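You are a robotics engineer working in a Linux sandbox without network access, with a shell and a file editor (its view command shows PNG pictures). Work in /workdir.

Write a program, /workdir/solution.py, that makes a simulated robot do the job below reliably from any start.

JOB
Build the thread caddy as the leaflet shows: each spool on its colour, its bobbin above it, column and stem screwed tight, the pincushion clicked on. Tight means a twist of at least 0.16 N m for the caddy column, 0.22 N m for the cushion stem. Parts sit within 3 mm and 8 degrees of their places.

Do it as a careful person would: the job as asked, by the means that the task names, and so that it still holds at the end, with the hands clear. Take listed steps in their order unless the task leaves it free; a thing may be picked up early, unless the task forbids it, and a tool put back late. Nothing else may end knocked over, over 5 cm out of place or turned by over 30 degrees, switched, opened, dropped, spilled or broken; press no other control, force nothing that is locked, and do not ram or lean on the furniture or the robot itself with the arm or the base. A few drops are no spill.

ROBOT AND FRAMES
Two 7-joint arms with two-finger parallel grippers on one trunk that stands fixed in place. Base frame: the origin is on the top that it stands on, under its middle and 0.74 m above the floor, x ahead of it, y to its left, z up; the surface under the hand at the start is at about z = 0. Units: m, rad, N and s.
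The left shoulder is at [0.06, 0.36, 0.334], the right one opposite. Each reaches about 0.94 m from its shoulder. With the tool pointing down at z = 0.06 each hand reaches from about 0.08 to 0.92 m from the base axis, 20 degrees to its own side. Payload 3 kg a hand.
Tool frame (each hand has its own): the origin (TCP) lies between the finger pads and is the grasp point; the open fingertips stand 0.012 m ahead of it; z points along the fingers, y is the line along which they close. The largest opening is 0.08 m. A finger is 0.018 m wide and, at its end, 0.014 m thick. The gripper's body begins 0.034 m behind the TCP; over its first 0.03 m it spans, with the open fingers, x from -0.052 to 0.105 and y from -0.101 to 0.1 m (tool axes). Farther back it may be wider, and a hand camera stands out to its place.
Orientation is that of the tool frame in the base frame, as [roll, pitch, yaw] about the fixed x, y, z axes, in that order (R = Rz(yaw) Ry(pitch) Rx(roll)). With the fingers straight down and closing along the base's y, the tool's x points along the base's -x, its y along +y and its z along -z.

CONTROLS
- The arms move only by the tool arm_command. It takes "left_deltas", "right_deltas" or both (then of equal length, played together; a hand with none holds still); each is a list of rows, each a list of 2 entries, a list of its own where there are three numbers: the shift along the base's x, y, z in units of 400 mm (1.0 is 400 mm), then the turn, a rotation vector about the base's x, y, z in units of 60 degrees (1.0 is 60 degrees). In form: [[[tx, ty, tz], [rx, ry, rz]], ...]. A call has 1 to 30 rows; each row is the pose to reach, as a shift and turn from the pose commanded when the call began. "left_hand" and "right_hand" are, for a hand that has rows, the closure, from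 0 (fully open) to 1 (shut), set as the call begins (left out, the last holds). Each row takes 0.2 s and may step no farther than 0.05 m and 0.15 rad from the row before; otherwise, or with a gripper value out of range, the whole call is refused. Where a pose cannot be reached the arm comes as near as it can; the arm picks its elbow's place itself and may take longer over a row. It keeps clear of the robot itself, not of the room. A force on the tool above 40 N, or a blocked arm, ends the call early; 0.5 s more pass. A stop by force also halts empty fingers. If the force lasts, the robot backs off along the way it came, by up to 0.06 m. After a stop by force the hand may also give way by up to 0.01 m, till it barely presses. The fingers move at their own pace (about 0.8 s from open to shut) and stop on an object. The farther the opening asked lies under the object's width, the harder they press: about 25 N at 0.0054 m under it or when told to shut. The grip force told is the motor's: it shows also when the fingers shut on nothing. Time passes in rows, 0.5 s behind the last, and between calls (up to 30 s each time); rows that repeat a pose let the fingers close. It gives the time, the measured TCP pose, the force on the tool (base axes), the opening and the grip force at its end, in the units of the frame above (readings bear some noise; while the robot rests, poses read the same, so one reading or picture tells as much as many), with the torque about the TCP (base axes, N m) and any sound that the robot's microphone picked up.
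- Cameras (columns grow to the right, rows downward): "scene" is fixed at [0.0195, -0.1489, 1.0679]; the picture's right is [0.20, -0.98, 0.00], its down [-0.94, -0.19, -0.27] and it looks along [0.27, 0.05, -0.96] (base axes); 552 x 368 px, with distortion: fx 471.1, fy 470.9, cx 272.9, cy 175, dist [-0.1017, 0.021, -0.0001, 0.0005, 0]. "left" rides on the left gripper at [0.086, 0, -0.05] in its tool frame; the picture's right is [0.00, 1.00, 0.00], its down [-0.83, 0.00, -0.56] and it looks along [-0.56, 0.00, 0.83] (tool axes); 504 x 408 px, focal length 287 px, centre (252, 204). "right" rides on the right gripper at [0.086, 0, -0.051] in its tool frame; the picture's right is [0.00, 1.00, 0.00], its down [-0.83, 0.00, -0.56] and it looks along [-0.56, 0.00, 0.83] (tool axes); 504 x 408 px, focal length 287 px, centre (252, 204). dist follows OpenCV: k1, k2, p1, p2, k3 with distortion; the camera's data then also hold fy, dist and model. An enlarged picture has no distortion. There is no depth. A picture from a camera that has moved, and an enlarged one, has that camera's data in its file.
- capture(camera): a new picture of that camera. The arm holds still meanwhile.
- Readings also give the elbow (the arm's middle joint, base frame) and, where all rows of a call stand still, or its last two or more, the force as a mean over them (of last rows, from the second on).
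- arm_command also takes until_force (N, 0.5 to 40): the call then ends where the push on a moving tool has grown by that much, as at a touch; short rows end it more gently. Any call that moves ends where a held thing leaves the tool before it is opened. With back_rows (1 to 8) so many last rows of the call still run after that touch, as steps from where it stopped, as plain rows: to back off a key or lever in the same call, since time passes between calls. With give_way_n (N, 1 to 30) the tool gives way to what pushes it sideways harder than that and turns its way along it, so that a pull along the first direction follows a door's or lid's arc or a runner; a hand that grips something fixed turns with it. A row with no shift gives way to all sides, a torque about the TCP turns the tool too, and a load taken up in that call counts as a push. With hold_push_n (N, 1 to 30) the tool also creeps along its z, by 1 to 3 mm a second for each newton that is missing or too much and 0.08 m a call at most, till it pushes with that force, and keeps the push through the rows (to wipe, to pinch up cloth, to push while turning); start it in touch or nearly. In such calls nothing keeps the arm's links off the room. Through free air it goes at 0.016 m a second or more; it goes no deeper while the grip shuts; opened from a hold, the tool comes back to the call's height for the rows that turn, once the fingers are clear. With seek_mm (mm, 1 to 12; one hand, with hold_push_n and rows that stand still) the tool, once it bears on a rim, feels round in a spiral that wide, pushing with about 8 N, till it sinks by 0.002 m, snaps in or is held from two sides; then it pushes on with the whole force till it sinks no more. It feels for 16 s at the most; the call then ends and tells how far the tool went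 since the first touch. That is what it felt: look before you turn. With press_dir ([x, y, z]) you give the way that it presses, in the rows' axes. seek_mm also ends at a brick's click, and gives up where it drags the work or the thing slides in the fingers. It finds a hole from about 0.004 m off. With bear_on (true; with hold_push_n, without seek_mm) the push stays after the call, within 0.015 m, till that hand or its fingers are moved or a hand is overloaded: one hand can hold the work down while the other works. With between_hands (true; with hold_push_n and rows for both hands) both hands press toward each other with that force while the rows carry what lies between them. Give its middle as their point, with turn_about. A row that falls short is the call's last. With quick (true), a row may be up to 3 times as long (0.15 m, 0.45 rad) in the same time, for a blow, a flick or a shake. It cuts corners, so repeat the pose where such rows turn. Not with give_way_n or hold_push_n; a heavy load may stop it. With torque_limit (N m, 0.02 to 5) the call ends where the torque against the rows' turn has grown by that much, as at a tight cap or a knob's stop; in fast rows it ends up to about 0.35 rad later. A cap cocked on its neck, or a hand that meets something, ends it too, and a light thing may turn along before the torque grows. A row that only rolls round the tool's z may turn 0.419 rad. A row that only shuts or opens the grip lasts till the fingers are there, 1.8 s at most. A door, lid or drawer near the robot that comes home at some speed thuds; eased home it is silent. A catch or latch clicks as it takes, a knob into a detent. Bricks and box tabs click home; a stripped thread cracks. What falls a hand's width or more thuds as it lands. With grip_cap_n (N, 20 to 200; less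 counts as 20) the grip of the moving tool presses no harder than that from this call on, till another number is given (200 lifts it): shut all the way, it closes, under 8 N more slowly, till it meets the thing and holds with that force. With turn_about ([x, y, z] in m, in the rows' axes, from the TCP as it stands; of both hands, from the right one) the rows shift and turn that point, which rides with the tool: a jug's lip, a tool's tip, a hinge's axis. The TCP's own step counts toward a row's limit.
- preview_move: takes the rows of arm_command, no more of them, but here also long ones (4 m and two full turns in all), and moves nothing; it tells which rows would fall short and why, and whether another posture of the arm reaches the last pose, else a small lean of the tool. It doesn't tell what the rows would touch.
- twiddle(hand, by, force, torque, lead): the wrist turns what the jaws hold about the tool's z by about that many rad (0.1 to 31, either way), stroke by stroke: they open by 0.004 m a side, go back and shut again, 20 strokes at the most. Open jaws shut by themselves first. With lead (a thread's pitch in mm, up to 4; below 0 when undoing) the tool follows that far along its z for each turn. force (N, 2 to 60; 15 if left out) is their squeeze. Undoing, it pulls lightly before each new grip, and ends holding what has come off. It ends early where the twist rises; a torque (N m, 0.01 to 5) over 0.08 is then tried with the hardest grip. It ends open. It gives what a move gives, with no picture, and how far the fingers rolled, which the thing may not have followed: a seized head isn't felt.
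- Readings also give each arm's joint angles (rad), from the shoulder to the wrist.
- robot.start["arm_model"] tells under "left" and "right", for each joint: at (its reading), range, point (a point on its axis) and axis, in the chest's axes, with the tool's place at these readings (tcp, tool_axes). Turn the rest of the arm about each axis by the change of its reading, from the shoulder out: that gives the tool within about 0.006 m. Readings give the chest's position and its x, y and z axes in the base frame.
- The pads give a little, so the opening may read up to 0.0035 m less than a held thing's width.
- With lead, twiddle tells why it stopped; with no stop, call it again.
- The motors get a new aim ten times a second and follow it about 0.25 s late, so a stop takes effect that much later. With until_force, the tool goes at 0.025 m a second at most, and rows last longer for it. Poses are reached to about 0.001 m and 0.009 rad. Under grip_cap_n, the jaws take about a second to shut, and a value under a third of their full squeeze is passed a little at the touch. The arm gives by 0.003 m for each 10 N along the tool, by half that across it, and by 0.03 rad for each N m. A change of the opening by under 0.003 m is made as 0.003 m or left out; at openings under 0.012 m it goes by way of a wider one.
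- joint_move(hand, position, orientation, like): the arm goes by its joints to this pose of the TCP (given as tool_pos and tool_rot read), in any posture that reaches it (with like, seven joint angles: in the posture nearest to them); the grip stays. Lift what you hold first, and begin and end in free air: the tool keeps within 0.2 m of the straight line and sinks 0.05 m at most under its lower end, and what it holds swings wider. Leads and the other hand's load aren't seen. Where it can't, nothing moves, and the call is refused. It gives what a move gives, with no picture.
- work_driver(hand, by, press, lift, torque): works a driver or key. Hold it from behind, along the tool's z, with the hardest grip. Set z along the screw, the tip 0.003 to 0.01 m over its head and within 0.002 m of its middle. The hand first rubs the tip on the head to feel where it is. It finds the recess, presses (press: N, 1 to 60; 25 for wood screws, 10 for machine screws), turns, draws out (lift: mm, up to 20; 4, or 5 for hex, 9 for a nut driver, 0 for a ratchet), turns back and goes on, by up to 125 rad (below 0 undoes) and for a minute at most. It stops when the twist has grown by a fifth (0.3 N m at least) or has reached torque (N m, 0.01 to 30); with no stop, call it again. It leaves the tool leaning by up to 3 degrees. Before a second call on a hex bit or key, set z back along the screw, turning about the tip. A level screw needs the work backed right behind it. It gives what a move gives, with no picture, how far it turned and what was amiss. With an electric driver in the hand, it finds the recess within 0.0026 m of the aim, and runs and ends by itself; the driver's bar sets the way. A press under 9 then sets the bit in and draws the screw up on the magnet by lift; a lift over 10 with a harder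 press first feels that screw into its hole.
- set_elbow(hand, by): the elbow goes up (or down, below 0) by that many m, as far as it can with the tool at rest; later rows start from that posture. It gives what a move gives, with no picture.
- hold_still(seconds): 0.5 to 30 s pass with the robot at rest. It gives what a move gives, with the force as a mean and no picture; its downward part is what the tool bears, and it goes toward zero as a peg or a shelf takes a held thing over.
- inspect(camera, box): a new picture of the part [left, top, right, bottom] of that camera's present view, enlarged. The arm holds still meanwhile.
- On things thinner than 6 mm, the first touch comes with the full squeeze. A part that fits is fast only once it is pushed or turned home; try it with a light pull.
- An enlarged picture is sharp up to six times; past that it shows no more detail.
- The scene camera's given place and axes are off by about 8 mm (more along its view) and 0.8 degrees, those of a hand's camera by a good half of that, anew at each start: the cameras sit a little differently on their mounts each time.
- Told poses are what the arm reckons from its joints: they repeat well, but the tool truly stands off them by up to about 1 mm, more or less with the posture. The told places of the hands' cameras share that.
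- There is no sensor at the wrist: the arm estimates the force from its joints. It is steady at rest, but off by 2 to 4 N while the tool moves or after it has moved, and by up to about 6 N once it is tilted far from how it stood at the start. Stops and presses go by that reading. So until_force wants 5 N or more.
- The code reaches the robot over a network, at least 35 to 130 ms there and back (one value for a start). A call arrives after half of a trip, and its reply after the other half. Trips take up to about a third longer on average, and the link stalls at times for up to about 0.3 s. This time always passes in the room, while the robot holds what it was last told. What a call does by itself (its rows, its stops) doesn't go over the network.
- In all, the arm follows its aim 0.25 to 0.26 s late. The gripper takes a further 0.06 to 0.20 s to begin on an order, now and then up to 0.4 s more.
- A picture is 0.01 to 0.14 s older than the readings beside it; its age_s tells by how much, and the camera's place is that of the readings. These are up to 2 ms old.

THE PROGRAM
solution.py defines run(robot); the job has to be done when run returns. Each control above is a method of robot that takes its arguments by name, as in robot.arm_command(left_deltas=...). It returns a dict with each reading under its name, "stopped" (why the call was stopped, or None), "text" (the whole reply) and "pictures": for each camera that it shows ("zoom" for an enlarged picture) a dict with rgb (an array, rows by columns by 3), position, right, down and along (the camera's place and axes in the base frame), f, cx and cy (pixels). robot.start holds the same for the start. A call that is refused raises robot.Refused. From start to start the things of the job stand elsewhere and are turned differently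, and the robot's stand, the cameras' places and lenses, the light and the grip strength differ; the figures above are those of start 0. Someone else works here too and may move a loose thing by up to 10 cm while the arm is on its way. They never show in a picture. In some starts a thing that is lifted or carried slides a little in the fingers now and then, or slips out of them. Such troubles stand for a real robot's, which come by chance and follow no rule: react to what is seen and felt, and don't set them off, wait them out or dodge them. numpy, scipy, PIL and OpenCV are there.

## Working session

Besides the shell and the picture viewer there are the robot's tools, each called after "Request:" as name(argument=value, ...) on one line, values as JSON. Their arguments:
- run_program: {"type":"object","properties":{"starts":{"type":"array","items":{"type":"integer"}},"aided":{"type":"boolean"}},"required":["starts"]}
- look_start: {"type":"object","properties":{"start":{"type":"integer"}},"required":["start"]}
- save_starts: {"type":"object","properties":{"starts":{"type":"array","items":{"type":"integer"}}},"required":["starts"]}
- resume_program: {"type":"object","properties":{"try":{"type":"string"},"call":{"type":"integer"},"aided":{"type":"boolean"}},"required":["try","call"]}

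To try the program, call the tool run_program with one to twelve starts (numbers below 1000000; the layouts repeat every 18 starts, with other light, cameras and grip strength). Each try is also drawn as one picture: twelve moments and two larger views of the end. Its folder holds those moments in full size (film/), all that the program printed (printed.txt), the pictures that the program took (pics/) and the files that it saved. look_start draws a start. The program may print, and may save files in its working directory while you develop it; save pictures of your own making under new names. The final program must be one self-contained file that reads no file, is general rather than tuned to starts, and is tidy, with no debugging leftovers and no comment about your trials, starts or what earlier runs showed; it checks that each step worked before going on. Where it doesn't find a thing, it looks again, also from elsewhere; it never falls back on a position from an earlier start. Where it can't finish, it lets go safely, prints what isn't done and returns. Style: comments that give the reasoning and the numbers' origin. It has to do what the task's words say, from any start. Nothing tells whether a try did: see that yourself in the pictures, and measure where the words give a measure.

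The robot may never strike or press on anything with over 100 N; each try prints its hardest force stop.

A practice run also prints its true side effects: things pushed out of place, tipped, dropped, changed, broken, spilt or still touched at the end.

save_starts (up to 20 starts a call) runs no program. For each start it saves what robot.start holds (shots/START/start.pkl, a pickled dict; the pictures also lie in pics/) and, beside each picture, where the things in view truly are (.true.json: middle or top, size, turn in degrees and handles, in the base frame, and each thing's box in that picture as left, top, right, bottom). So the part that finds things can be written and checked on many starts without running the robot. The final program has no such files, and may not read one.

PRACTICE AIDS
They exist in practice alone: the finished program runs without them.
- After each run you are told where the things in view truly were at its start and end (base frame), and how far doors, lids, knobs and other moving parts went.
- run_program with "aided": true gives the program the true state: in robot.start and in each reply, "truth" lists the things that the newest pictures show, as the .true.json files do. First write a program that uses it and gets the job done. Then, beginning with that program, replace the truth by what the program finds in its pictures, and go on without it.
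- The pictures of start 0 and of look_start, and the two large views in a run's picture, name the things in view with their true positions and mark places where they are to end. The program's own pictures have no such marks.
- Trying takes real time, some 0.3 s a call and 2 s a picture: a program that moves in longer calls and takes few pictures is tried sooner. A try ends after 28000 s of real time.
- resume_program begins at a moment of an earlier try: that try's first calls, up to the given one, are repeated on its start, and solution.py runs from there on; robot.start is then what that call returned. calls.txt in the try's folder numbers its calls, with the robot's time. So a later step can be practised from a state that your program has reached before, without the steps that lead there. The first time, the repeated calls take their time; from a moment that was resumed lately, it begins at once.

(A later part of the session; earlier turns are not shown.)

```bash
cd /workdir; cat src/60_arm.py src/70_plan.py
```

```text
# ---------------------------------------------------------------- moving an arm

CAMERA, CAMERA_AXIS = np.array([0.086, 0, -0.05]), np.array([-0.56, 0, 0.83])  # in tool axes
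# High up on its own side, where it is in no picture and in nobody's way. The shoulder
# itself faces the table's middle, so that its wide housing stands across the way there.
PARKED = np.array([0.65, -0.2, -1.55, 1.0, -0.2, 2.1, -0.8])
HAND_KEEPS, LINK_KEEPS = 0.018, 0.008  # the robot stops about this far short of itself
TOUCH = 7  # N; the force reading is off by up to 4 N while the arm moves


class Space:
    """What an arm has to keep clear of: the things on the table, and the robot with its other arm."""

    def __init__(self, arm, other_posture=PARKED, but=None):
        self.chain, self.things = arm.chain, arm.scene.balls(but)
        pedestals = [PEDESTAL + np.r_[a.chain.shoulder[:2], 0, 0] for a in (arm, arm.other)]
        hand = [*arm.other.chain.pose(other_posture)((0.02, 0, -0.07)), 0.115]
        self.robot = np.vstack([*pedestals, arm.other.chain.balls(other_posture), hand])

    def room(self, q, boxes, floor=-1.0):
        """A posture's least clearances from the things, and from the robot beyond what it keeps anyway."""
        tool, links = self.chain.pose(q), self.chain.balls(q)
        things = min(clearance(tool, boxes, self.things, floor), gap_between(links[7:], self.things),
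                     (links[:, 2] - links[:, 3]).min())
        robot = min(clearance(tool, boxes, np.vstack([self.robot, links[:7]])) - HAND_KEEPS,
                    gap_between(links[7:], self.robot) - LINK_KEEPS)
        return np.array([things, robot])


class Arm:
    def __init__(self, robot, hand, readings, scene):
        self.robot, self.hand, self.readings, self.scene = robot, hand, readings, scene
        self.chain = Chain(robot.start, hand)
        self.other = None
        self.mount = np.zeros(6)
        self.first_tool = self.tool
        self.load = self.hold = None  # the held part, and its pose in tool axes
        self.aim = self.tool  # the pose last commanded, from which rows count
        self.shunned = []  # tool poses that it set out for without success
        self.heard = ""  # the sounds since it last gripped something

    def call(self, control, **arguments):
        try:
            reply = getattr(self.robot, control)(**arguments)
        except self.robot.Refused as refusal:
            raise Setback(f"{control} was refused: {refusal}") from None
        self.readings.update(reply)
        self.heard += reply["text"].partition("heard:")[2]
        return reply

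    def read(self, name):
        return np.array(self.readings[f"{self.hand}_{name}"], float)

    @property
    def tool(self):
        return Pose(self.read("tool_pos"), Rotation.from_euler("xyz", self.read("tool_rot")).as_matrix())

    @property
    def q(self):
        return self.read("joint angles")

    @property
    def gap(self):
        return float(self.read("finger_gap"))

    @property
    def carried(self):
        """The load where it is now, as a list of one or none."""
        return [self.load.at(self.tool * self.hold)] if self.load else []

    def boxes(self):
        """The hand and its load."""
        boxes = hand_boxes(self.gap)
        return boxes if self.load is None else np.vstack([boxes, load_box(self.load, self.hold)])

    # ---- short, straight moves

    def deltas(self, poses):
        return {f"{self.hand}_deltas": [[((pose.p - self.aim.p) / 0.4).tolist(),
                                         (rotvec(pose.R @ self.aim.R.T) / (np.pi / 3)).tolist()] for pose in poses]}

    def rows(self, poses, **options):
        """Goes through the poses in one call. Tells whether it reached the last."""
        stopped = self.call("arm_command", **self.deltas(poses), **options)["stopped"]
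        reached = not stopped and norm(poses[-1].p - self.tool.p) < 4 * MM
        self.aim = poses[-1] if reached else self.tool
        return reached

    def line(self, pose, step=0.025):
        way = np.r_[pose.p - self.aim.p, rotvec(pose.R @ self.aim.R.T)]
        n = int(np.clip(np.ceil(max(norm(way[:3]) / step, norm(way[3:]) / 0.08)), 1, 30))
        return [self.aim.nudged(k / n * way) for k in range(1, n + 1)]

    def check_way(self, poses):
        """An arm that can't follow its rows strays from them, which it must not do among the parts."""
        if "fall short" in self.call("preview_move", **self.deltas(poses))["text"]:
            raise Detour(f"the {self.hand} arm would fall short")

    def go(self, poses):
        if not self.rows(poses):
            raise Setback(f"the {self.hand} arm was stopped: {self.readings['stopped'] or 'it fell short'}")

    def move(self, pose):
        self.go(self.line(pose))

    def settle(self, pose):
        """A move ends within a millimetre; the joints' friction decides where. Another try may do better."""
        for _ in range(4):
            self.move(pose)
            if norm((pose.p - self.tool.p)[:2]) < 0.5 * MM:
                break
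            self.aim = Pose(0.5 * (self.aim.p + self.tool.p), self.aim.R)

    def feel(self, pose, step=0.005):
        """Goes down toward the pose until it touches something, and gives the height that is
        left. A stop counts as a touch only if a second try gets no farther."""
        for _ in range(4):
            before = self.tool.p[2]
            if self.rows(self.line(pose, step), until_force=TOUCH):
                break
            self.aim = Pose(at_height(pose.p, self.tool.p[2]), pose.R)
            if before - self.tool.p[2] < 1.5 * MM:
                break
        return self.tool.p[2] - pose.p[2]

    def press(self, force):
        """Pushes straight down for 2 s; the push stays on."""
        self.call("arm_command", **self.deltas([self.aim] * 10), hold_push_n=force, press_dir=[0, 0, -1])
        self.aim = Pose(at_height(self.aim.p, self.tool.p[2]), self.aim.R)

    def rise(self):
        """Straight up, until the hand and its load are clear of everything or the arm is at its end."""
        boxes, things = self.boxes(), self.scene.balls()
        poses = [self.aim.shifted(rise * Z) for rise in np.arange(0, 0.25, 0.01)]
        free = next((p for p in poses if clearance(p, boxes, things, self.scene.safe_level) > 0.014), poses[-1])
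        if free is not poses[0]:
            self.rows(self.line(free, 0.025))

    def set_gap(self, gap):
        self.rows([self.aim], **{f"{self.hand}_hand": float(np.clip(1 - gap / 0.08, 0, 1))})

    # ---- long moves

    def free_route(self, goal):
        """A way through joint space: the direct one, else a higher one, else a roundabout one."""
        space, boxes, start = Space(self, self.other.q), self.boxes(), self.q

        def room(q):
            return space.room(q, boxes, self.scene.safe_level)

        def free(*route):
            return all(np.all(room(q) > margin) for q in divide(route, 0.04))

        # The ends may be tight, but the way between them is no tighter, and it never touches.
        margin = np.clip(np.minimum(room(start), room(goal)) - 2 * MM, (1 * MM, -1), (0.018, 0.01))
        if free(start, goal):
            return [start, goal]
        for rise in (0.04, 0.08, 0.14, 0.22):
            ends = [self.chain.follow(q, self.chain.pose(q).shifted(rise * Z)) for q in (start, goal)]
            route = [start, *(q for q in ends if q is not None), goal]
            if free(*route):
                return route
        route = roundabout(start, goal, free, self.chain.low + 0.1, self.chain.high - 0.1)
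        if route is None:
            raise Detour(f"no free way for the {self.hand} arm")
        return route

    def travel(self, goal):
        """Goes to a posture by a way that is clear of everything known, in hops so short that the
        robot's own path stays close to it. If the arm takes up another posture, the rest is planned anew."""
        self.rise()
        for _ in range(5):
            for q in divide(self.free_route(goal), 0.8):
                self.hop(q)
                if np.abs(self.q - q).max() > 0.3:
                    break
            if norm(q - goal) < 1e-6:
                return
        raise Detour(f"the {self.hand} arm does not keep to its way")

    def hop(self, q):
        pose = self.chain.pose(q)
        try:
            reply = self.call("joint_move", hand=self.hand, position=pose.p.tolist(), like=q.tolist(),
                              orientation=Rotation.from_matrix(pose.R).as_euler("xyz").tolist())
        except Setback:
            # joint_move keeps a hand's width from the robot's own parts; rows may come nearer.
            poses = [self.chain.pose(between) for between in divide([self.q, q], 0.025)]
            for i in range(0, len(poses), 30):
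                self.check_way(poses[i:i + 30])
                self.go(poses[i:i + 30])
            return
        self.aim = self.tool if reply["stopped"] else pose
        if reply["stopped"]:
            raise Setback(f"the {self.hand} arm was stopped: {reply['stopped']}")

    def park(self):
        if np.abs(self.q - PARKED).max() > 0.2:
            self.travel(PARKED)

    # ---- the hand's camera

    def view_from(self, tool):
        """The camera at this tool pose, for telling what it would show; the picture in it is the first one."""
        view = View(self.robot.start["pictures"][self.hand], self.hand, tool, self.gap, np.zeros(6))
        view.told = tool * self.first_tool.inverse() * view.told
        view.set_mount(self.mount)
        return view

    def look(self, points=None):
        """The whole picture, or one enlarged round these points."""
        if points is None:
            picture = self.call("capture", camera=self.hand)["pictures"][self.hand]
        else:
            view = self.view_from(self.tool)
            low, high = (np.clip(end(view.project(points), 0), 0, view.size) for end in (np.min, np.max))
            # Pixels finer than 0.16 mm would only show how the parts differ from their models.
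            least = max(1 / 6, 0.16 * MM / view.pixel_size(points).min())
            half = view.size / 2 * min(1, max(least, *(high - low + 12) / view.size))
            centre = np.clip((low + high) / 2, half, view.size - half)
            box = np.round(np.r_[centre - half, centre + half]).astype(int).tolist()
            picture = self.call("inspect", camera=self.hand, box=box)["pictures"]["zoom"]
        return View(picture, self.hand, self.tool, self.gap, self.mount)


def divide(route, step):
    """Postures along a route, at most `step` rad apart; the light last joint may turn thrice as far."""
    for a, b in zip(route, route[1:]):
        n = int(np.ceil(np.abs((b - a) / [1, 1, 1, 1, 1.5, 1.5, 3]).max() / step - 1e-6))
        yield from (a + (b - a) * k / n for k in range(1, n + 1))


def roundabout(start, goal, free, low, high):
    """Grows random trees of free ways from both ends until they meet, then cuts the corners."""
    dice, trees = np.random.default_rng(0), ([[start]], [[goal]])
    for k in range(2000):
        tree, facing = trees[k % 2], trees[1 - k % 2]
        way = tree[dice.integers(len(tree))]
        way = [*way, np.clip(way[-1] + 0.25 * dice.normal(size=7), low, high)]
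        if free(*way[-2:]):
            tree.append(way)
            rest = min(facing, key=lambda other: norm(other[-1] - way[-1]))
            if free(way[-1], rest[-1]):
                route = way + rest[::-1] if tree is trees[0] else rest + way[::-1]
                kept = [0]
                while kept[-1] < len(route) - 1:
                    ahead = range(len(route) - 1, kept[-1] + 1, -1)
                    kept.append(next((i for i in ahead if free(route[kept[-1]], route[i])), kept[-1] + 1))
                return [route[i] for i in kept]
    return None


def load_box(part, hold):
    points = hold(part.skin)
    return np.array([[points.min(0), points.max(0)]])


# ---------------------------------------------------------------- choosing grips

HEADINGS = np.radians(np.arange(0, 360, 10))
TILTS = (0, -0.25, 0.25, -0.5, 0.5, -0.7, 0.7, -0.92, 0.92, -1.06, 1.06)  # of the fingers against the part's axis
# Costs: 1 stands for 8 mm of room beside the hand. A transfer under EASY is taken
# as it is; an approach over WORST is not worth its risk.
EASY, WORST = 4.0, 6.0
LOOK_RISE = 0.025  # from this far over its pin a held spool no longer hides the pin's tip
# N m that the wrist has to feel: a quarter more than the task asks, for its estimate is rough.
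SCREWS = {"column": 0.20, "stem": 0.28}
FASTENED = (*SCREWS, "cushion")
# The TCP's height on a part, and its width there. The pads reach from 12 mm ahead of
# the TCP to 7 mm behind it. The tier is taken by a peg: the palm does not fit between them.
GRIPS = {"spool": (0.045, 0.029), "bobbin": (0.015, 0.0205), "column": (0.091, 0.031),
         "stem": (0.078, 0.048), "cushion": (0.017, 0.049), "tier": (0.071, 0.005)}


def opening(part):
    """Open jaws stand this far apart for it: 5 mm of play a side."""
    return GRIPS[part.kind][1] + 0.010


@dataclass
class Approach:
    """A way straight down to a tool pose, from a posture above it."""
    arm: Arm
    tool: Pose
    hold: Pose  # the part in tool axes
    above: np.ndarray
    cost: float
    drop: float = 0.0  # how far over its seat the part is let go


@dataclass
class Transfer:
    """One arm takes a part and puts it on a spot of the table, or else where it belongs."""
    part: Part
    take: Approach
    put: Approach
    spot: Pose = None

    @property
    def cost(self):
        return self.take.cost + self.put.cost


@contextmanager
def supposing(poses):
    """For planning: as if these parts stood at these poses, or (None) were gone."""
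    real = {part: part.pose for part in poses}
    for part, pose in poses.items():
        part.pose = pose
    try:
        yield
    finally:
        for part, pose in real.items():
            part.pose = pose


def tops(balls):
    """Only the highest of the balls that stand over each square millimetre."""
    balls = balls[np.argsort(-balls[:, 2])]
    return balls[np.unique(np.round(balls[:, :2] / MM) @ [1, 1e4], return_index=True)[1]]


def room_above(tool, boxes, balls):
    """The least clearance on the way straight down to a tool pose whose y is level. A ball
    that lies beyond a box in a level or downward direction does so all the way up."""
    down = np.arctan2(-tool.R[2, 0], -tool.R[2, 2])
    angles = np.clip(np.pi / 4 * (np.round(down / (np.pi / 4)) + np.arange(-3, 4)), down - np.pi / 2, down + np.pi / 2)
    directions = np.c_[np.sin(angles), np.cos(angles)]
    ends = dot(np.where(directions > 0, boxes[:, 1:, ::2], boxes[:, :1, ::2]), directions)
    centres = tool.local(balls[:, :3]).T
    beyond = ((directions @ centres[::2])[None] - ends[..., None]).max(1)
    beside = np.maximum(boxes[:, 0, 1:2] - centres[1], centres[1] - boxes[:, 1, 1:2])
    distance = np.sqrt((np.maximum(beyond, 0) ** 2 + np.maximum(beside, 0) ** 2).min(0)) - balls[:, 3]
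    return distance.min(initial=AMPLE)


def best_approach(arm, part, options, watched, watch_from, limit):
    """The cheapest of the options (tool pose, hold) to come down to with open jaws, or
    None. Costs are for little room, a tilted hand, a strained arm, likeness to a try that
    failed, and watched points that the camera can't see when it is watch_from higher."""
    scene, chain, boxes = arm.scene, arm.chain, hand_boxes(opening(part))
    if lowest(options[0][0], HAND_BOXES) < scene.floor(watched.mean(0)) + 3 * MM:
        return None
    space, others = Space(arm, but=part), scene.near(watched[0], part)
    near = space.things[norm((space.things[:, :3] - watched[0])[:, :2]) < 0.25]
    near = tops(near[near[:, 2] + near[:, 3] > lowest(options[0][0], boxes) - 2 * MM])
    rated = []
    for tool, hold in options:
        pitch = np.pi - tool.lean
        cost = 1.25 * pitch ** 2 + 0.25 * (pitch > 0.1) + sum(
            max(0, 2 - 4 * norm(rotvec(tool.R @ t.R.T))) for t in arm.shunned if norm(tool.p - t.p) < 0.03)
        if cost < limit and (room := room_above(tool, boxes, near)) > 2 * MM:
            rated.append((cost + 0.008 / room, tool, hold))
    best = None
    for cost, tool, hold in sorted(rated, key=lambda r: r[0]):
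        postures = chain.postures(tool) if cost < limit else np.zeros((0, 7))
        postures = postures[np.argsort(chain.strain(postures))[:32:8]]
        postures = postures[cost + chain.strain(postures) < limit]
        if not len(postures) or clearance(tool, HAND_BOXES, space.robot) < HAND_KEEPS:
            continue
        eye = tool(CAMERA) + watch_from * Z
        cost += 2 * np.any([o.hides(watched, eye, o.pose, MM) for o in others] or [False], 0).mean()
        loaded = np.vstack([boxes, load_box(part, hold)])
        starts = (tool.shifted(rise * Z) for rise in np.arange(watch_from, 0.3, 0.01) if cost < limit)
        start = next((s for s in starts if clearance(s, loaded, near, scene.safe_level) > 0.018), None)
        for q in postures if start else ():
            room = space.room(q, HAND_BOXES)
            if np.all(room > (2 * MM, 0)) and (above := chain.follow(q, start)) is not None:
                things, robot = np.minimum(room, space.room(above, loaded))
                total = cost + max(chain.strain(q), chain.strain(above)) + 40 * (AMPLE - HAND_KEEPS - robot)
                if things > 2 * MM and robot > 0 and total < limit:
                    best, limit = Approach(arm, tool, hold, above, total), total
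                    break
    return best


def grips(part, tilt):
    """Sets of options (tool pose, hold) that close square to the part's axis, each with
    a cost. Within a set the part sits alike in the fingers."""
    def options(pose, point, back=0.0):
        if pose.lean < 0.1:
            attitudes = [(heading, tilt) for heading in HEADINGS]
        else:
            attitudes = [(bearing(pose.axis), tilt - pose.lean), (bearing(-pose.axis), tilt + pose.lean)]
        tools = [Pose(pose(point) - back * np.sign(pitch) * toward(heading), hand_axes(heading, pitch))
                 for heading, pitch in attitudes if abs(pitch) < 1.1]
        tools = [t.shifted(max(0, floor + 3 * MM - lowest(t, finger_boxes(0))) * Z) for t in tools]
        return [(tool, tool.inverse() * pose) for tool in tools]

    floor, height = part.pose(part.skin)[:, 2].min(), GRIPS[part.kind][0]
    if part.kind == "tier":
        return [(0, [option]) for at in UPPER.values() for option in options(part.pose, at_height(at, height))[::3]]
    places = [(0, height, 0)]  # cost, the TCP's height on the part, and how far short of its axis
    if part.kind == "bobbin" and abs(part.pose.axis[2]) > 0.9:
        # The pads' lowest corner comes to its axis, 3 mm over its underside; higher to clear
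        # a rim, or spools with the palm; shorter to keep the hand off a pedestal.
        c, s = np.cos(tilt), abs(np.sin(tilt))
        below, ahead = 0.012 * c + 0.009 * s, max(0, 0.012 * s - 0.009 * c)
        places = [(cost, below + up * MM, ahead) for cost, up in ((0, 3), (0.8, 5.5), (2, 7.5))]
        places += [(0.5, below + 3 * MM, ahead + 2.5 * MM)] * bool(ahead)
    elif part.kind == "bobbin":
        places = [(0, part.length, 0)]
    poses = [part.pose]
    if part.colour:  # spools and bobbins are alike at both ends
        poses.append(part.pose * Pose(part.length * Z, spin(X, np.pi)))
    return [(cost, found) for pose in poses for cost, h, back in places if (found := options(pose, h * Z, back))]


def ways_to_take(arms, part, tilts=TILTS):
    """The best approach of each arm for each way of holding the part, the cheapest first."""
    ways, watched = [], part.pose(circle(part.radius, part.face, 8))
    for arm, tilt in itertools.product(arms, tilts):
        for cost, options in grips(part, tilt):
            if way := best_approach(arm, part, options, watched, 0.05, WORST - cost):
                ways.append(replace(way, cost=way.cost + cost))
    return sorted(ways, key=lambda way: way.cost)


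def way_to_put(arm, part, hold, spot=None, limit=WORST):
    """The best approach that brings the part, held like this, home or else upright to a spot."""
    home, pin = (part.home, part.pin) if spot is None else (spot, 0.02)
    if spot is None and part.kind in SCREWS and not in_line(hold):
        return None
    turns = [0] if part.keyed and spot is None else HEADINGS
    # Where the palm would meet the stem's cap, a spool is let go short of its seat and slides the rest.
    best = None
    for drop in (0, 0.009, 0.018) if part.kind == "spool" and spot is None else (0,):
        options = [(home * Pose(drop * Z, spin(Z, a)) * hold.inverse(), hold) for a in turns]
        if lowest(options[0][0], finger_boxes(0)) > home.p[2] + MM:
            watched = home(circle(4 * MM, pin, 6))
            if way := best_approach(arm, part, options, watched, pin + LOOK_RISE - drop, limit - 100 * drop):
                best = replace(way, cost=way.cost + 100 * drop, drop=drop)
                limit = best.cost
    return best


def in_line(hold):
    """Whether the wrist's roll would turn the held part about its own axis."""
    return hold.axis[2] < -np.cos(0.03) and norm(hold.p[:2]) < 1.8 * MM


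def best_transfer(part, takes, spot=None, limit=2 * WORST):
    best = None
    for take in takes:
        if put := take.cost < limit and way_to_put(take.arm, part, take.hold, spot, min(WORST, limit - take.cost)):
            best = Transfer(part, take, put, spot)
            limit = best.cost
    return best


def free_spots(arms, part):
    """Places to set a part down, in a tray or ahead of the base; those that both arms reach well first."""
    scene = arms[0].scene
    grid = np.array([(x, y, 0) for x in np.arange(-2, 3) * 0.045 for y in np.arange(-2, 3) * 0.045])
    points = np.vstack([*(tray.pose(grid) for tray in scene.trays), scene.base.pose(grid + 0.2 * X)])
    balls = np.vstack([scene.balls(part), Space(arms[0]).robot])
    balls = balls[balls[:, 2] - balls[:, 3] < 0.25]

    def awkward(point):
        room = (norm((balls[:, :3] - point)[:, :2]) - balls[:, 3]).min() - part.radius
        reach = max(abs(norm((point - arm.chain.shoulder)[:2]) - 0.52) for arm in arms)
        return reach + 0.003 / room if room > 0.025 else np.inf

    return [Pose(at_height(p, scene.floor(p))) for p in sorted(points, key=awkward) if awkward(p) < np.inf]


def plan(arms, part):
    """The next transfer toward fitting the part: to its place if that is easy, else
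    by way of a better spot, else a neighbour that is in the way goes aside first."""
    best = best_transfer(part, ways_to_take(arms, part, TILTS[:3]), limit=2.0)
    if best:
        return best
    takes = ways_to_take(arms, part)
    best = best_transfer(part, takes)
    if best and best.cost < EASY:
        return best
    limit = best.cost - 1 if best else np.inf
    for spot in free_spots(arms, part)[:6] if takes else ():
        if first := best_transfer(part, takes, spot, limit - 1):
            with supposing({part: spot}):
                if best_transfer(part, ways_to_take(arms, part, TILTS[:5]), limit=min(WORST, limit - first.cost)):
                    return first
    return clearing(arms, part, takes[0].cost - 1.5 if takes else WORST) or best


def clearing(arms, part, limit):
    """A transfer that takes a loose neighbour out of the way of an approach cheaper than the limit."""
    loose = [p for p in arms[0].scene.near(part.pose.p, part) if not p.fitted]
    with supposing(dict.fromkeys(loose)):
        takes = ways_to_take(arms, part)
    if not takes or takes[0].cost >= limit:
        return None
    room = {p: room_above(takes[0].tool, hand_boxes(opening(part)), as_balls(p.pose(p.skin))) for p in loose}
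    for neighbour in sorted((p for p in loose if room[p] < 0.008), key=room.get):
        ways = ways_to_take(arms, neighbour)
        for spot in [s for s in free_spots(arms, neighbour) if norm(s.p - part.pose.p) > 0.16][:4]:
            if transfer := best_transfer(neighbour, ways, spot):
                return transfer
    return None


def viewpoint(arm, points, distance, headings, others=()):
    """The easiest posture in which the camera is aimed at the points from this far, past the others; or None."""
    space, options = Space(arm), []
    for heading, pitch in itertools.product(headings, (0, -0.25, 0.25, -0.5)):
        axes = hand_axes(heading, pitch)
        tool = Pose(points.mean(0) - axes @ (CAMERA + distance * CAMERA_AXIS), axes)
        postures = arm.chain.postures(tool)
        if len(postures) and not any(o.hides(points, tool(CAMERA), o.pose, MM).any() for o in others):
            q = postures[arm.chain.strain(postures).argmin()]
            if space.room(q, arm.boxes(), arm.scene.safe_level).min() > 0.02:
                options.append((arm.chain.strain(q) + abs(pitch), q))
    return min(options, key=lambda o: o[0])[1] if options else None
```

```bash
cd /workdir; cat src/80_job.py
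```

```text
# ---------------------------------------------------------------- handling

# Where a part misses its pin, it is tried this far to each side: bore and chamfer forgive 1.7 mm.
PECKS = [0 * Z, 0 * Z, *(1.5 * MM * toward(a) for a in np.radians([0, 180, 90, 270]))]


@contextmanager
def attempt(way):
    """An approach that ends in a setback is shunned from then on."""
    way.arm.shunned.append(way.tool)
    yield way.arm
    way.arm.shunned.pop()


def withdraw(way):
    arm = way.arm
    arm.move(Pose(at_height(arm.aim.p, max(arm.aim.p[2], arm.chain.pose(way.above).p[2])), arm.aim.R))


def grip(part, way):
    arm = way.arm
    arm.other.park()
    part.pose = planned = way.tool * way.hold
    arm.set_gap(opening(part))
    with attempt(way):
        arm.travel(way.above)
    locate(arm, part, 0.010)
    if part.apart(part.pose, planned) > 6 * MM:
        raise Setback(f"the {part.name} has been moved")
    with attempt(way):
        arm.check_way(arm.line(part.pose * way.hold.inverse()))
    # A second look from just above it is sharper, and shows whether it is still there.
    near = (part.pose(part.skin)[:, 2].max() + 0.025 - way.tool.p[2]) * Z
    arm.move((part.pose * way.hold.inverse()).shifted(near))
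    locate(arm, part, 0.003)
    tool = part.pose * way.hold.inverse()
    with attempt(way):
        arm.settle(tool.shifted(near - 0.008 * Z))
        if arm.feel(tool) > 2.5 * MM:
            raise Setback(f"the fingers met something beside the {part.name}")
        arm.set_gap(0)
        arm.load, arm.hold, arm.heard, part.pose = part, arm.tool.inverse() * part.pose, "", None
        check_grip(arm)


def let_go(arm, place):
    part = arm.load
    arm.set_gap(opening(part))
    arm.load, part.pose = None, place


def destination(arm, spot, wanted):
    """Where the load goes (None for its place) and by which approach. If it can't
    get where it was meant to go as it is held now, it is set down for a new grip."""
    first = [spot] if spot or arm.load is wanted else []
    for spot in itertools.chain(first, free_spots([arm, arm.other], arm.load)[:25]):
        if way := way_to_put(arm, arm.load, arm.hold, spot, 2 * WORST):
            return spot, way
    raise Setback(f"there is no way to put the {arm.load.name} anywhere")


def deliver(arm, spot, wanted):
    """Carries the load over its destination and puts it there, planning anew whenever it has slid."""
    part = arm.load
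    arm.other.park()
    measure_hold(arm)
    for _ in range(6):
        spot, way = destination(arm, spot, wanted)
        with attempt(way):
            arm.travel(way.above)
        measure_hold(arm)
        if as_planned(way) and (set_down(way, spot) if spot else put_on(way)):
            return withdraw(way)
    raise Setback(f"the {part.name} keeps sliding in the fingers")


def as_planned(way):
    return way.arm.load.apart(way.arm.hold, way.hold) < 3 * MM


def set_down(way, spot):
    arm = way.arm
    spot = Pose(spot.p, (way.tool * way.hold).R)
    tool = upright_at(arm, spot)
    with attempt(way):
        arm.check_way(arm.line(tool))
    arm.move(tool.shifted(0.03 * Z))
    if arm.feel(tool.shifted(-0.5 * MM * Z), 3 * MM) > 4 * MM:
        raise Setback(f"the spot for the {arm.load.name} is not free")
    let_go(arm, spot)
    return True


def put_on(way):
    """Brings the load onto the tip of its pin and then home. Tells False if it slid before that."""
    arm, part = way.arm, way.arm.load
    # On the tip it stops with 4.6 mm or more left to go. Past it, a part goes all
    # the way, but one with a thread or a catch only until 3 mm are left.
    missed = 3.9 * MM if part.kind in FASTENED else 2.2 * MM
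    for peck in PECKS:
        over = upright_at(arm, part.home).shifted((part.pin + LOOK_RISE) * Z)
        pose = lookout(arm, over, part.home(circle(5 * MM, part.pin, 8)), arm.scene.near(part.home.p, part.anchor))
        with attempt(way):
            arm.check_way(arm.line(pose))
        arm.move(pose)
        measure_hold(arm)
        if not as_planned(way):
            return False
        measure_anchor(arm, part)
        tool = upright_at(arm, part.home).shifted(peck)
        if norm((tool.p - arm.aim.p)[:2]) > 5 * MM:
            arm.move(Pose(at_height(tool.p, arm.aim.p[2]), tool.R))
        with attempt(way):
            arm.check_way(arm.line(tool.shifted(way.drop * Z)))
        arm.settle(tool.shifted((part.pin + 3 * MM) * Z))
        if arm.feel(tool.shifted((part.pin - 6 * MM) * Z), 1.5 * MM) < missed:
            seat(arm, tool.shifted(way.drop * Z))
            return True
        arm.move(tool.shifted((part.pin + LOOK_RISE) * Z))
    arm.shunned.append(way.tool)
    raise Setback(f"the {part.name} does not find its pin")


def seat(arm, tool):
    """Takes a load that is on its pin the rest of the way, toward this tool pose, and lets it go."""
    part = arm.load
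    try:
        if part.kind in SCREWS:
            screw(arm)
        elif part.kind in FASTENED:
            click(arm)
        else:
            arm.feel(tool)  # should it bind on the way, it slides the rest once it is let go
    finally:
        let_go(arm, part.home)  # in any case, or the hand might lift the whole caddy by it
    arm.move(arm.aim.shifted(max(0.04, part.pin) * Z))
    check_seat(arm, part)


def screw(arm):
    """Both threads are M8, with a pitch of 1.25 mm, and take about four turns."""
    def twiddle(by, torque):
        reply = arm.call("twiddle", hand=arm.hand, by=by, force=20, torque=torque, lead=1.25)
        arm.aim = arm.tool
        return "rose to the torque" in (reply["stopped"] or "")

    part = arm.load
    arm.press(6)
    if not any(twiddle(30, SCREWS[part.kind]) for _ in range(4)):
        raise Setback(f"the {part.name} does not get tight")
    # The twist builds up over the last 50 degrees. One more stroke takes up the rest of
    # them; else the stem would later turn the column on, and the tier with it.
    twiddle(1, 0.32)


def click(arm):
    """Presses ever harder until the catch is heard, then eases off so that the arm won't spring down."""
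    def clicked(force):
        arm.press(force)
        return "snap" in arm.heard or "click" in arm.heard

    done = any(clicked(force) for force in (12, 18, 24, 30, 30))
    arm.press(4)
    if not done:
        raise Setback("the cushion does not click on")


# ---------------------------------------------------------------- the job

# Places of the TCP, heading and pitch from which the cameras see the whole table
# from two sides, well above the leaflet.
STATIONS = {"left": (((0.40, 0.45, 0.36), 0, -0.45), ((0.40, 0.12, 0.36), 0, -0.45),
                     ((0.42, 0.00, 0.37), np.pi, -0.15), ((0.42, 0.40, 0.37), np.pi, -0.15)),
            "right": (((0.40, -0.30, 0.36), 0, -0.45), ((0.40, 0.00, 0.36), 0, -0.45),
                      ((0.42, 0.20, 0.37), np.pi, -0.15), ((0.42, -0.25, 0.37), np.pi, -0.15))}


class Job:
    def __init__(self, robot):
        readings = dict(robot.start)
        self.scene = Scene()
        self.arms = left, right = [Arm(robot, hand, readings, self.scene) for hand in HANDS]
        left.other, right.other = right, left

    @property
    def holder(self):
        return next((arm for arm in self.arms if arm.load), None)

    @property
    def missing(self):
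        return [p for p in self.scene.parts if p.pose is None and all(arm.load is not p for arm in self.arms)]

    def visit(self, arm, posture):
        """Takes the arm to the posture, if there is one; the other arm makes way."""
        if posture is not None:
            arm.other.park()
            arm.travel(posture)
        return posture is not None

    def overview(self, arm):
        views = []
        for place, heading, pitch in STATIONS[arm.hand]:
            postures = arm.chain.postures(Pose(place, hand_axes(heading, pitch)))
            self.visit(arm, postures[arm.chain.strain(postures).argmin()])
            views.append(arm.look())
        return views

    def survey(self):
        """The first look at the table, which also calibrates the hands' cameras on the base."""
        scene, base = self.scene, self.scene.base
        for arm in self.arms:
            arm.rise()
        views = {arm: self.overview(arm) for arm in self.arms}
        everything = sum(views.values(), [])
        scene.find_base(everything)
        for arm in self.arms:
            arm.mount, base.pose = calibrate(views[arm], base)
        scene.find_trays(everything)
        # Near views from four sides tell a shift of the camera from a turn of it.
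        for arm in reversed(self.arms):
            for heading in np.radians([180, 90, 0, -90]):
                if self.visit(arm, viewpoint(arm, base.pose([0.04 * Z]), 0.24, heading + np.radians([0, -30, 30]))):
                    views[arm].append(arm.look(base.pose(base.skin)))
            arm.mount, base.pose = calibrate(views[arm], base)
        scene.find_parts(everything)
        self.search(everything)

    def close_up(self, points, others):
        """Brings a camera close to the points, in clear view of them, and gives its arm; or None."""
        arms = sorted(self.arms, key=lambda arm: (arm.load is not None, norm(arm.tool.p - points[0])))
        for distance, arm in itertools.product((0.2, 0.24, 0.3, 0.38), arms):
            if self.visit(arm, viewpoint(arm, points, distance, HEADINGS[::3], others)):
                return arm
        return None

    def follow_hunches(self, views, kind, tried):
        """From afar a fallen part shows too few edges to be sure of, so each likely place is looked at closely."""
        scene, wanted = self.scene, [p for p in self.missing if p.kind == kind]
        for hunch in scene.hunches(views, wanted) if wanted else ():
            part, middle, others = wanted[0], hunch(wanted[0].middle), scene.near(hunch.p)
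            if any(part.apart(hunch, pose) < 6 * MM for pose in tried) or any(o.covers(middle) for o in others):
                continue
            tried.append(hunch)
            if arm := self.close_up(middle + circle(0.008, 0, 4), others):
                view = arm.look(surroundings(part, hunch))
                if pose := recognise(view, part, hunch, others + arm.carried):
                    scene.assign([view], wanted, [pose])
            if not (wanted := [p for p in wanted if p.pose is None]):
                break

    def search(self, views):
        """Finds the missing parts by these views, or else from more places, near the base first."""
        targets = [np.array([[x, y, 0]]) for x in (0.1, 0.3, 0.5) for y in np.arange(-0.6, 0.61, 0.2)]
        targets.sort(key=lambda target: norm(target[0] - self.scene.base.pose.p))
        tried = {kind: [] for kind in LARGE_FIRST}
        for batch in (targets[:7], targets[7:14], targets[14:], []):
            for kind in LARGE_FIRST:
                self.follow_hunches(views, kind, tried[kind])
            if not self.missing:
                return
            views = [arm.look() for arm, side in zip(self.arms, (1, -1)) for target in batch
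                     if side * (target[0, 1] - 0.01) > 0 and self.visit(arm, viewpoint(arm, target, 0.3, HEADINGS[::4]))]

    def recover(self, wanted):
        """After a setback nothing is taken for granted: not the grip, nor any loose thing's place."""
        self.arms[0].call("hold_still", seconds=1.0)
        for arm in self.arms:
            if arm.load and arm.gap < 0.4 * GRIPS[arm.load.kind][1]:
                arm.load = None
        if wanted in self.missing:
            wanted.pose = wanted.home  # it may have slid down its pin, so the hands keep clear until that is known
        for arm in self.arms:
            arm.rise()
        views = sum((self.overview(arm) for arm in self.arms), [])
        self.scene.check(views)
        # From afar, a bare dot can pass for a part on its pin.
        if wanted.on_pin and (arm := self.close_up(top_of(wanted), self.scene.near(wanted.home.p, wanted))):
            wanted.pose = look_at_pin(arm, wanted)
        self.search(views)

    def advance(self, part):
        """One transfer toward fitting the part."""
        if self.holder:
            return deliver(self.holder, None, part)
        if part.pose is None:
            raise Setback(f"the {part.name} is not to be found")
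        if part.on_pin:
            return self.complete(part)
        transfer = plan(self.arms, part)
        if transfer is None:
            raise Setback(f"no grip reaches the {part.name}")
        grip(transfer.part, transfer.take)
        withdraw(transfer.take)
        deliver(transfer.take.arm, transfer.spot, part)

    def complete(self, part):
        """Finishes a part that was left on its pin. It isn't lifted, for it may have taken hold."""
        if part.kind not in FASTENED and part.apart(part.pose, part.home) < 2.5 * MM:
            part.pose, part.fitted = Pose(part.home.p, part.pose.R), True
            return
        ways = ways_to_take(self.arms, part, TILTS[:1] if part.kind in SCREWS else TILTS)
        if not ways:
            raise Setback(f"no grip reaches the {part.name}")
        arm = ways[0].arm
        grip(part, ways[0])
        seat(arm, arm.aim.shifted((part.home.p - (arm.tool * arm.hold).p)[2] * Z))
        withdraw(ways[0])

    def fit(self, part):
        """Tells whether the part got to its place. A hard one takes up to five transfers; the
        rest are spare, unless it keeps ending in the same way."""
        troubled, reasons = False, []
        for _ in range(14):
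            try:
                if not self.scene.surveyed:
                    self.survey()
                elif troubled:
                    self.recover(part)
                troubled = False
                self.advance(part)
            except Setback as setback:
                print(f"{part.name}: {setback}")
                troubled = troubled or not isinstance(setback, Detour)
                reasons.append(str(setback))
            if part.fitted or (len(reasons) >= 5 and len(set(reasons[-5:])) == 1):
                break
        return part.fitted

    def finish(self):
        """Sets down whatever is still held, and takes the hands out of the way."""
        for arm in self.arms:
            try:
                if arm.load:
                    deliver(arm, None, None)
                arm.park()
            except Setback as setback:
                print(f"{arm.hand} arm: {setback}")


def run(robot):
    job = Job(robot)
    for part in job.scene.parts:
        if not job.fit(part):
            break
    job.finish()
    undone = [part.name for part in job.scene.parts if not part.fitted]
    print("Not done: " + ", ".join(undone) if undone else "The caddy is built.")
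```

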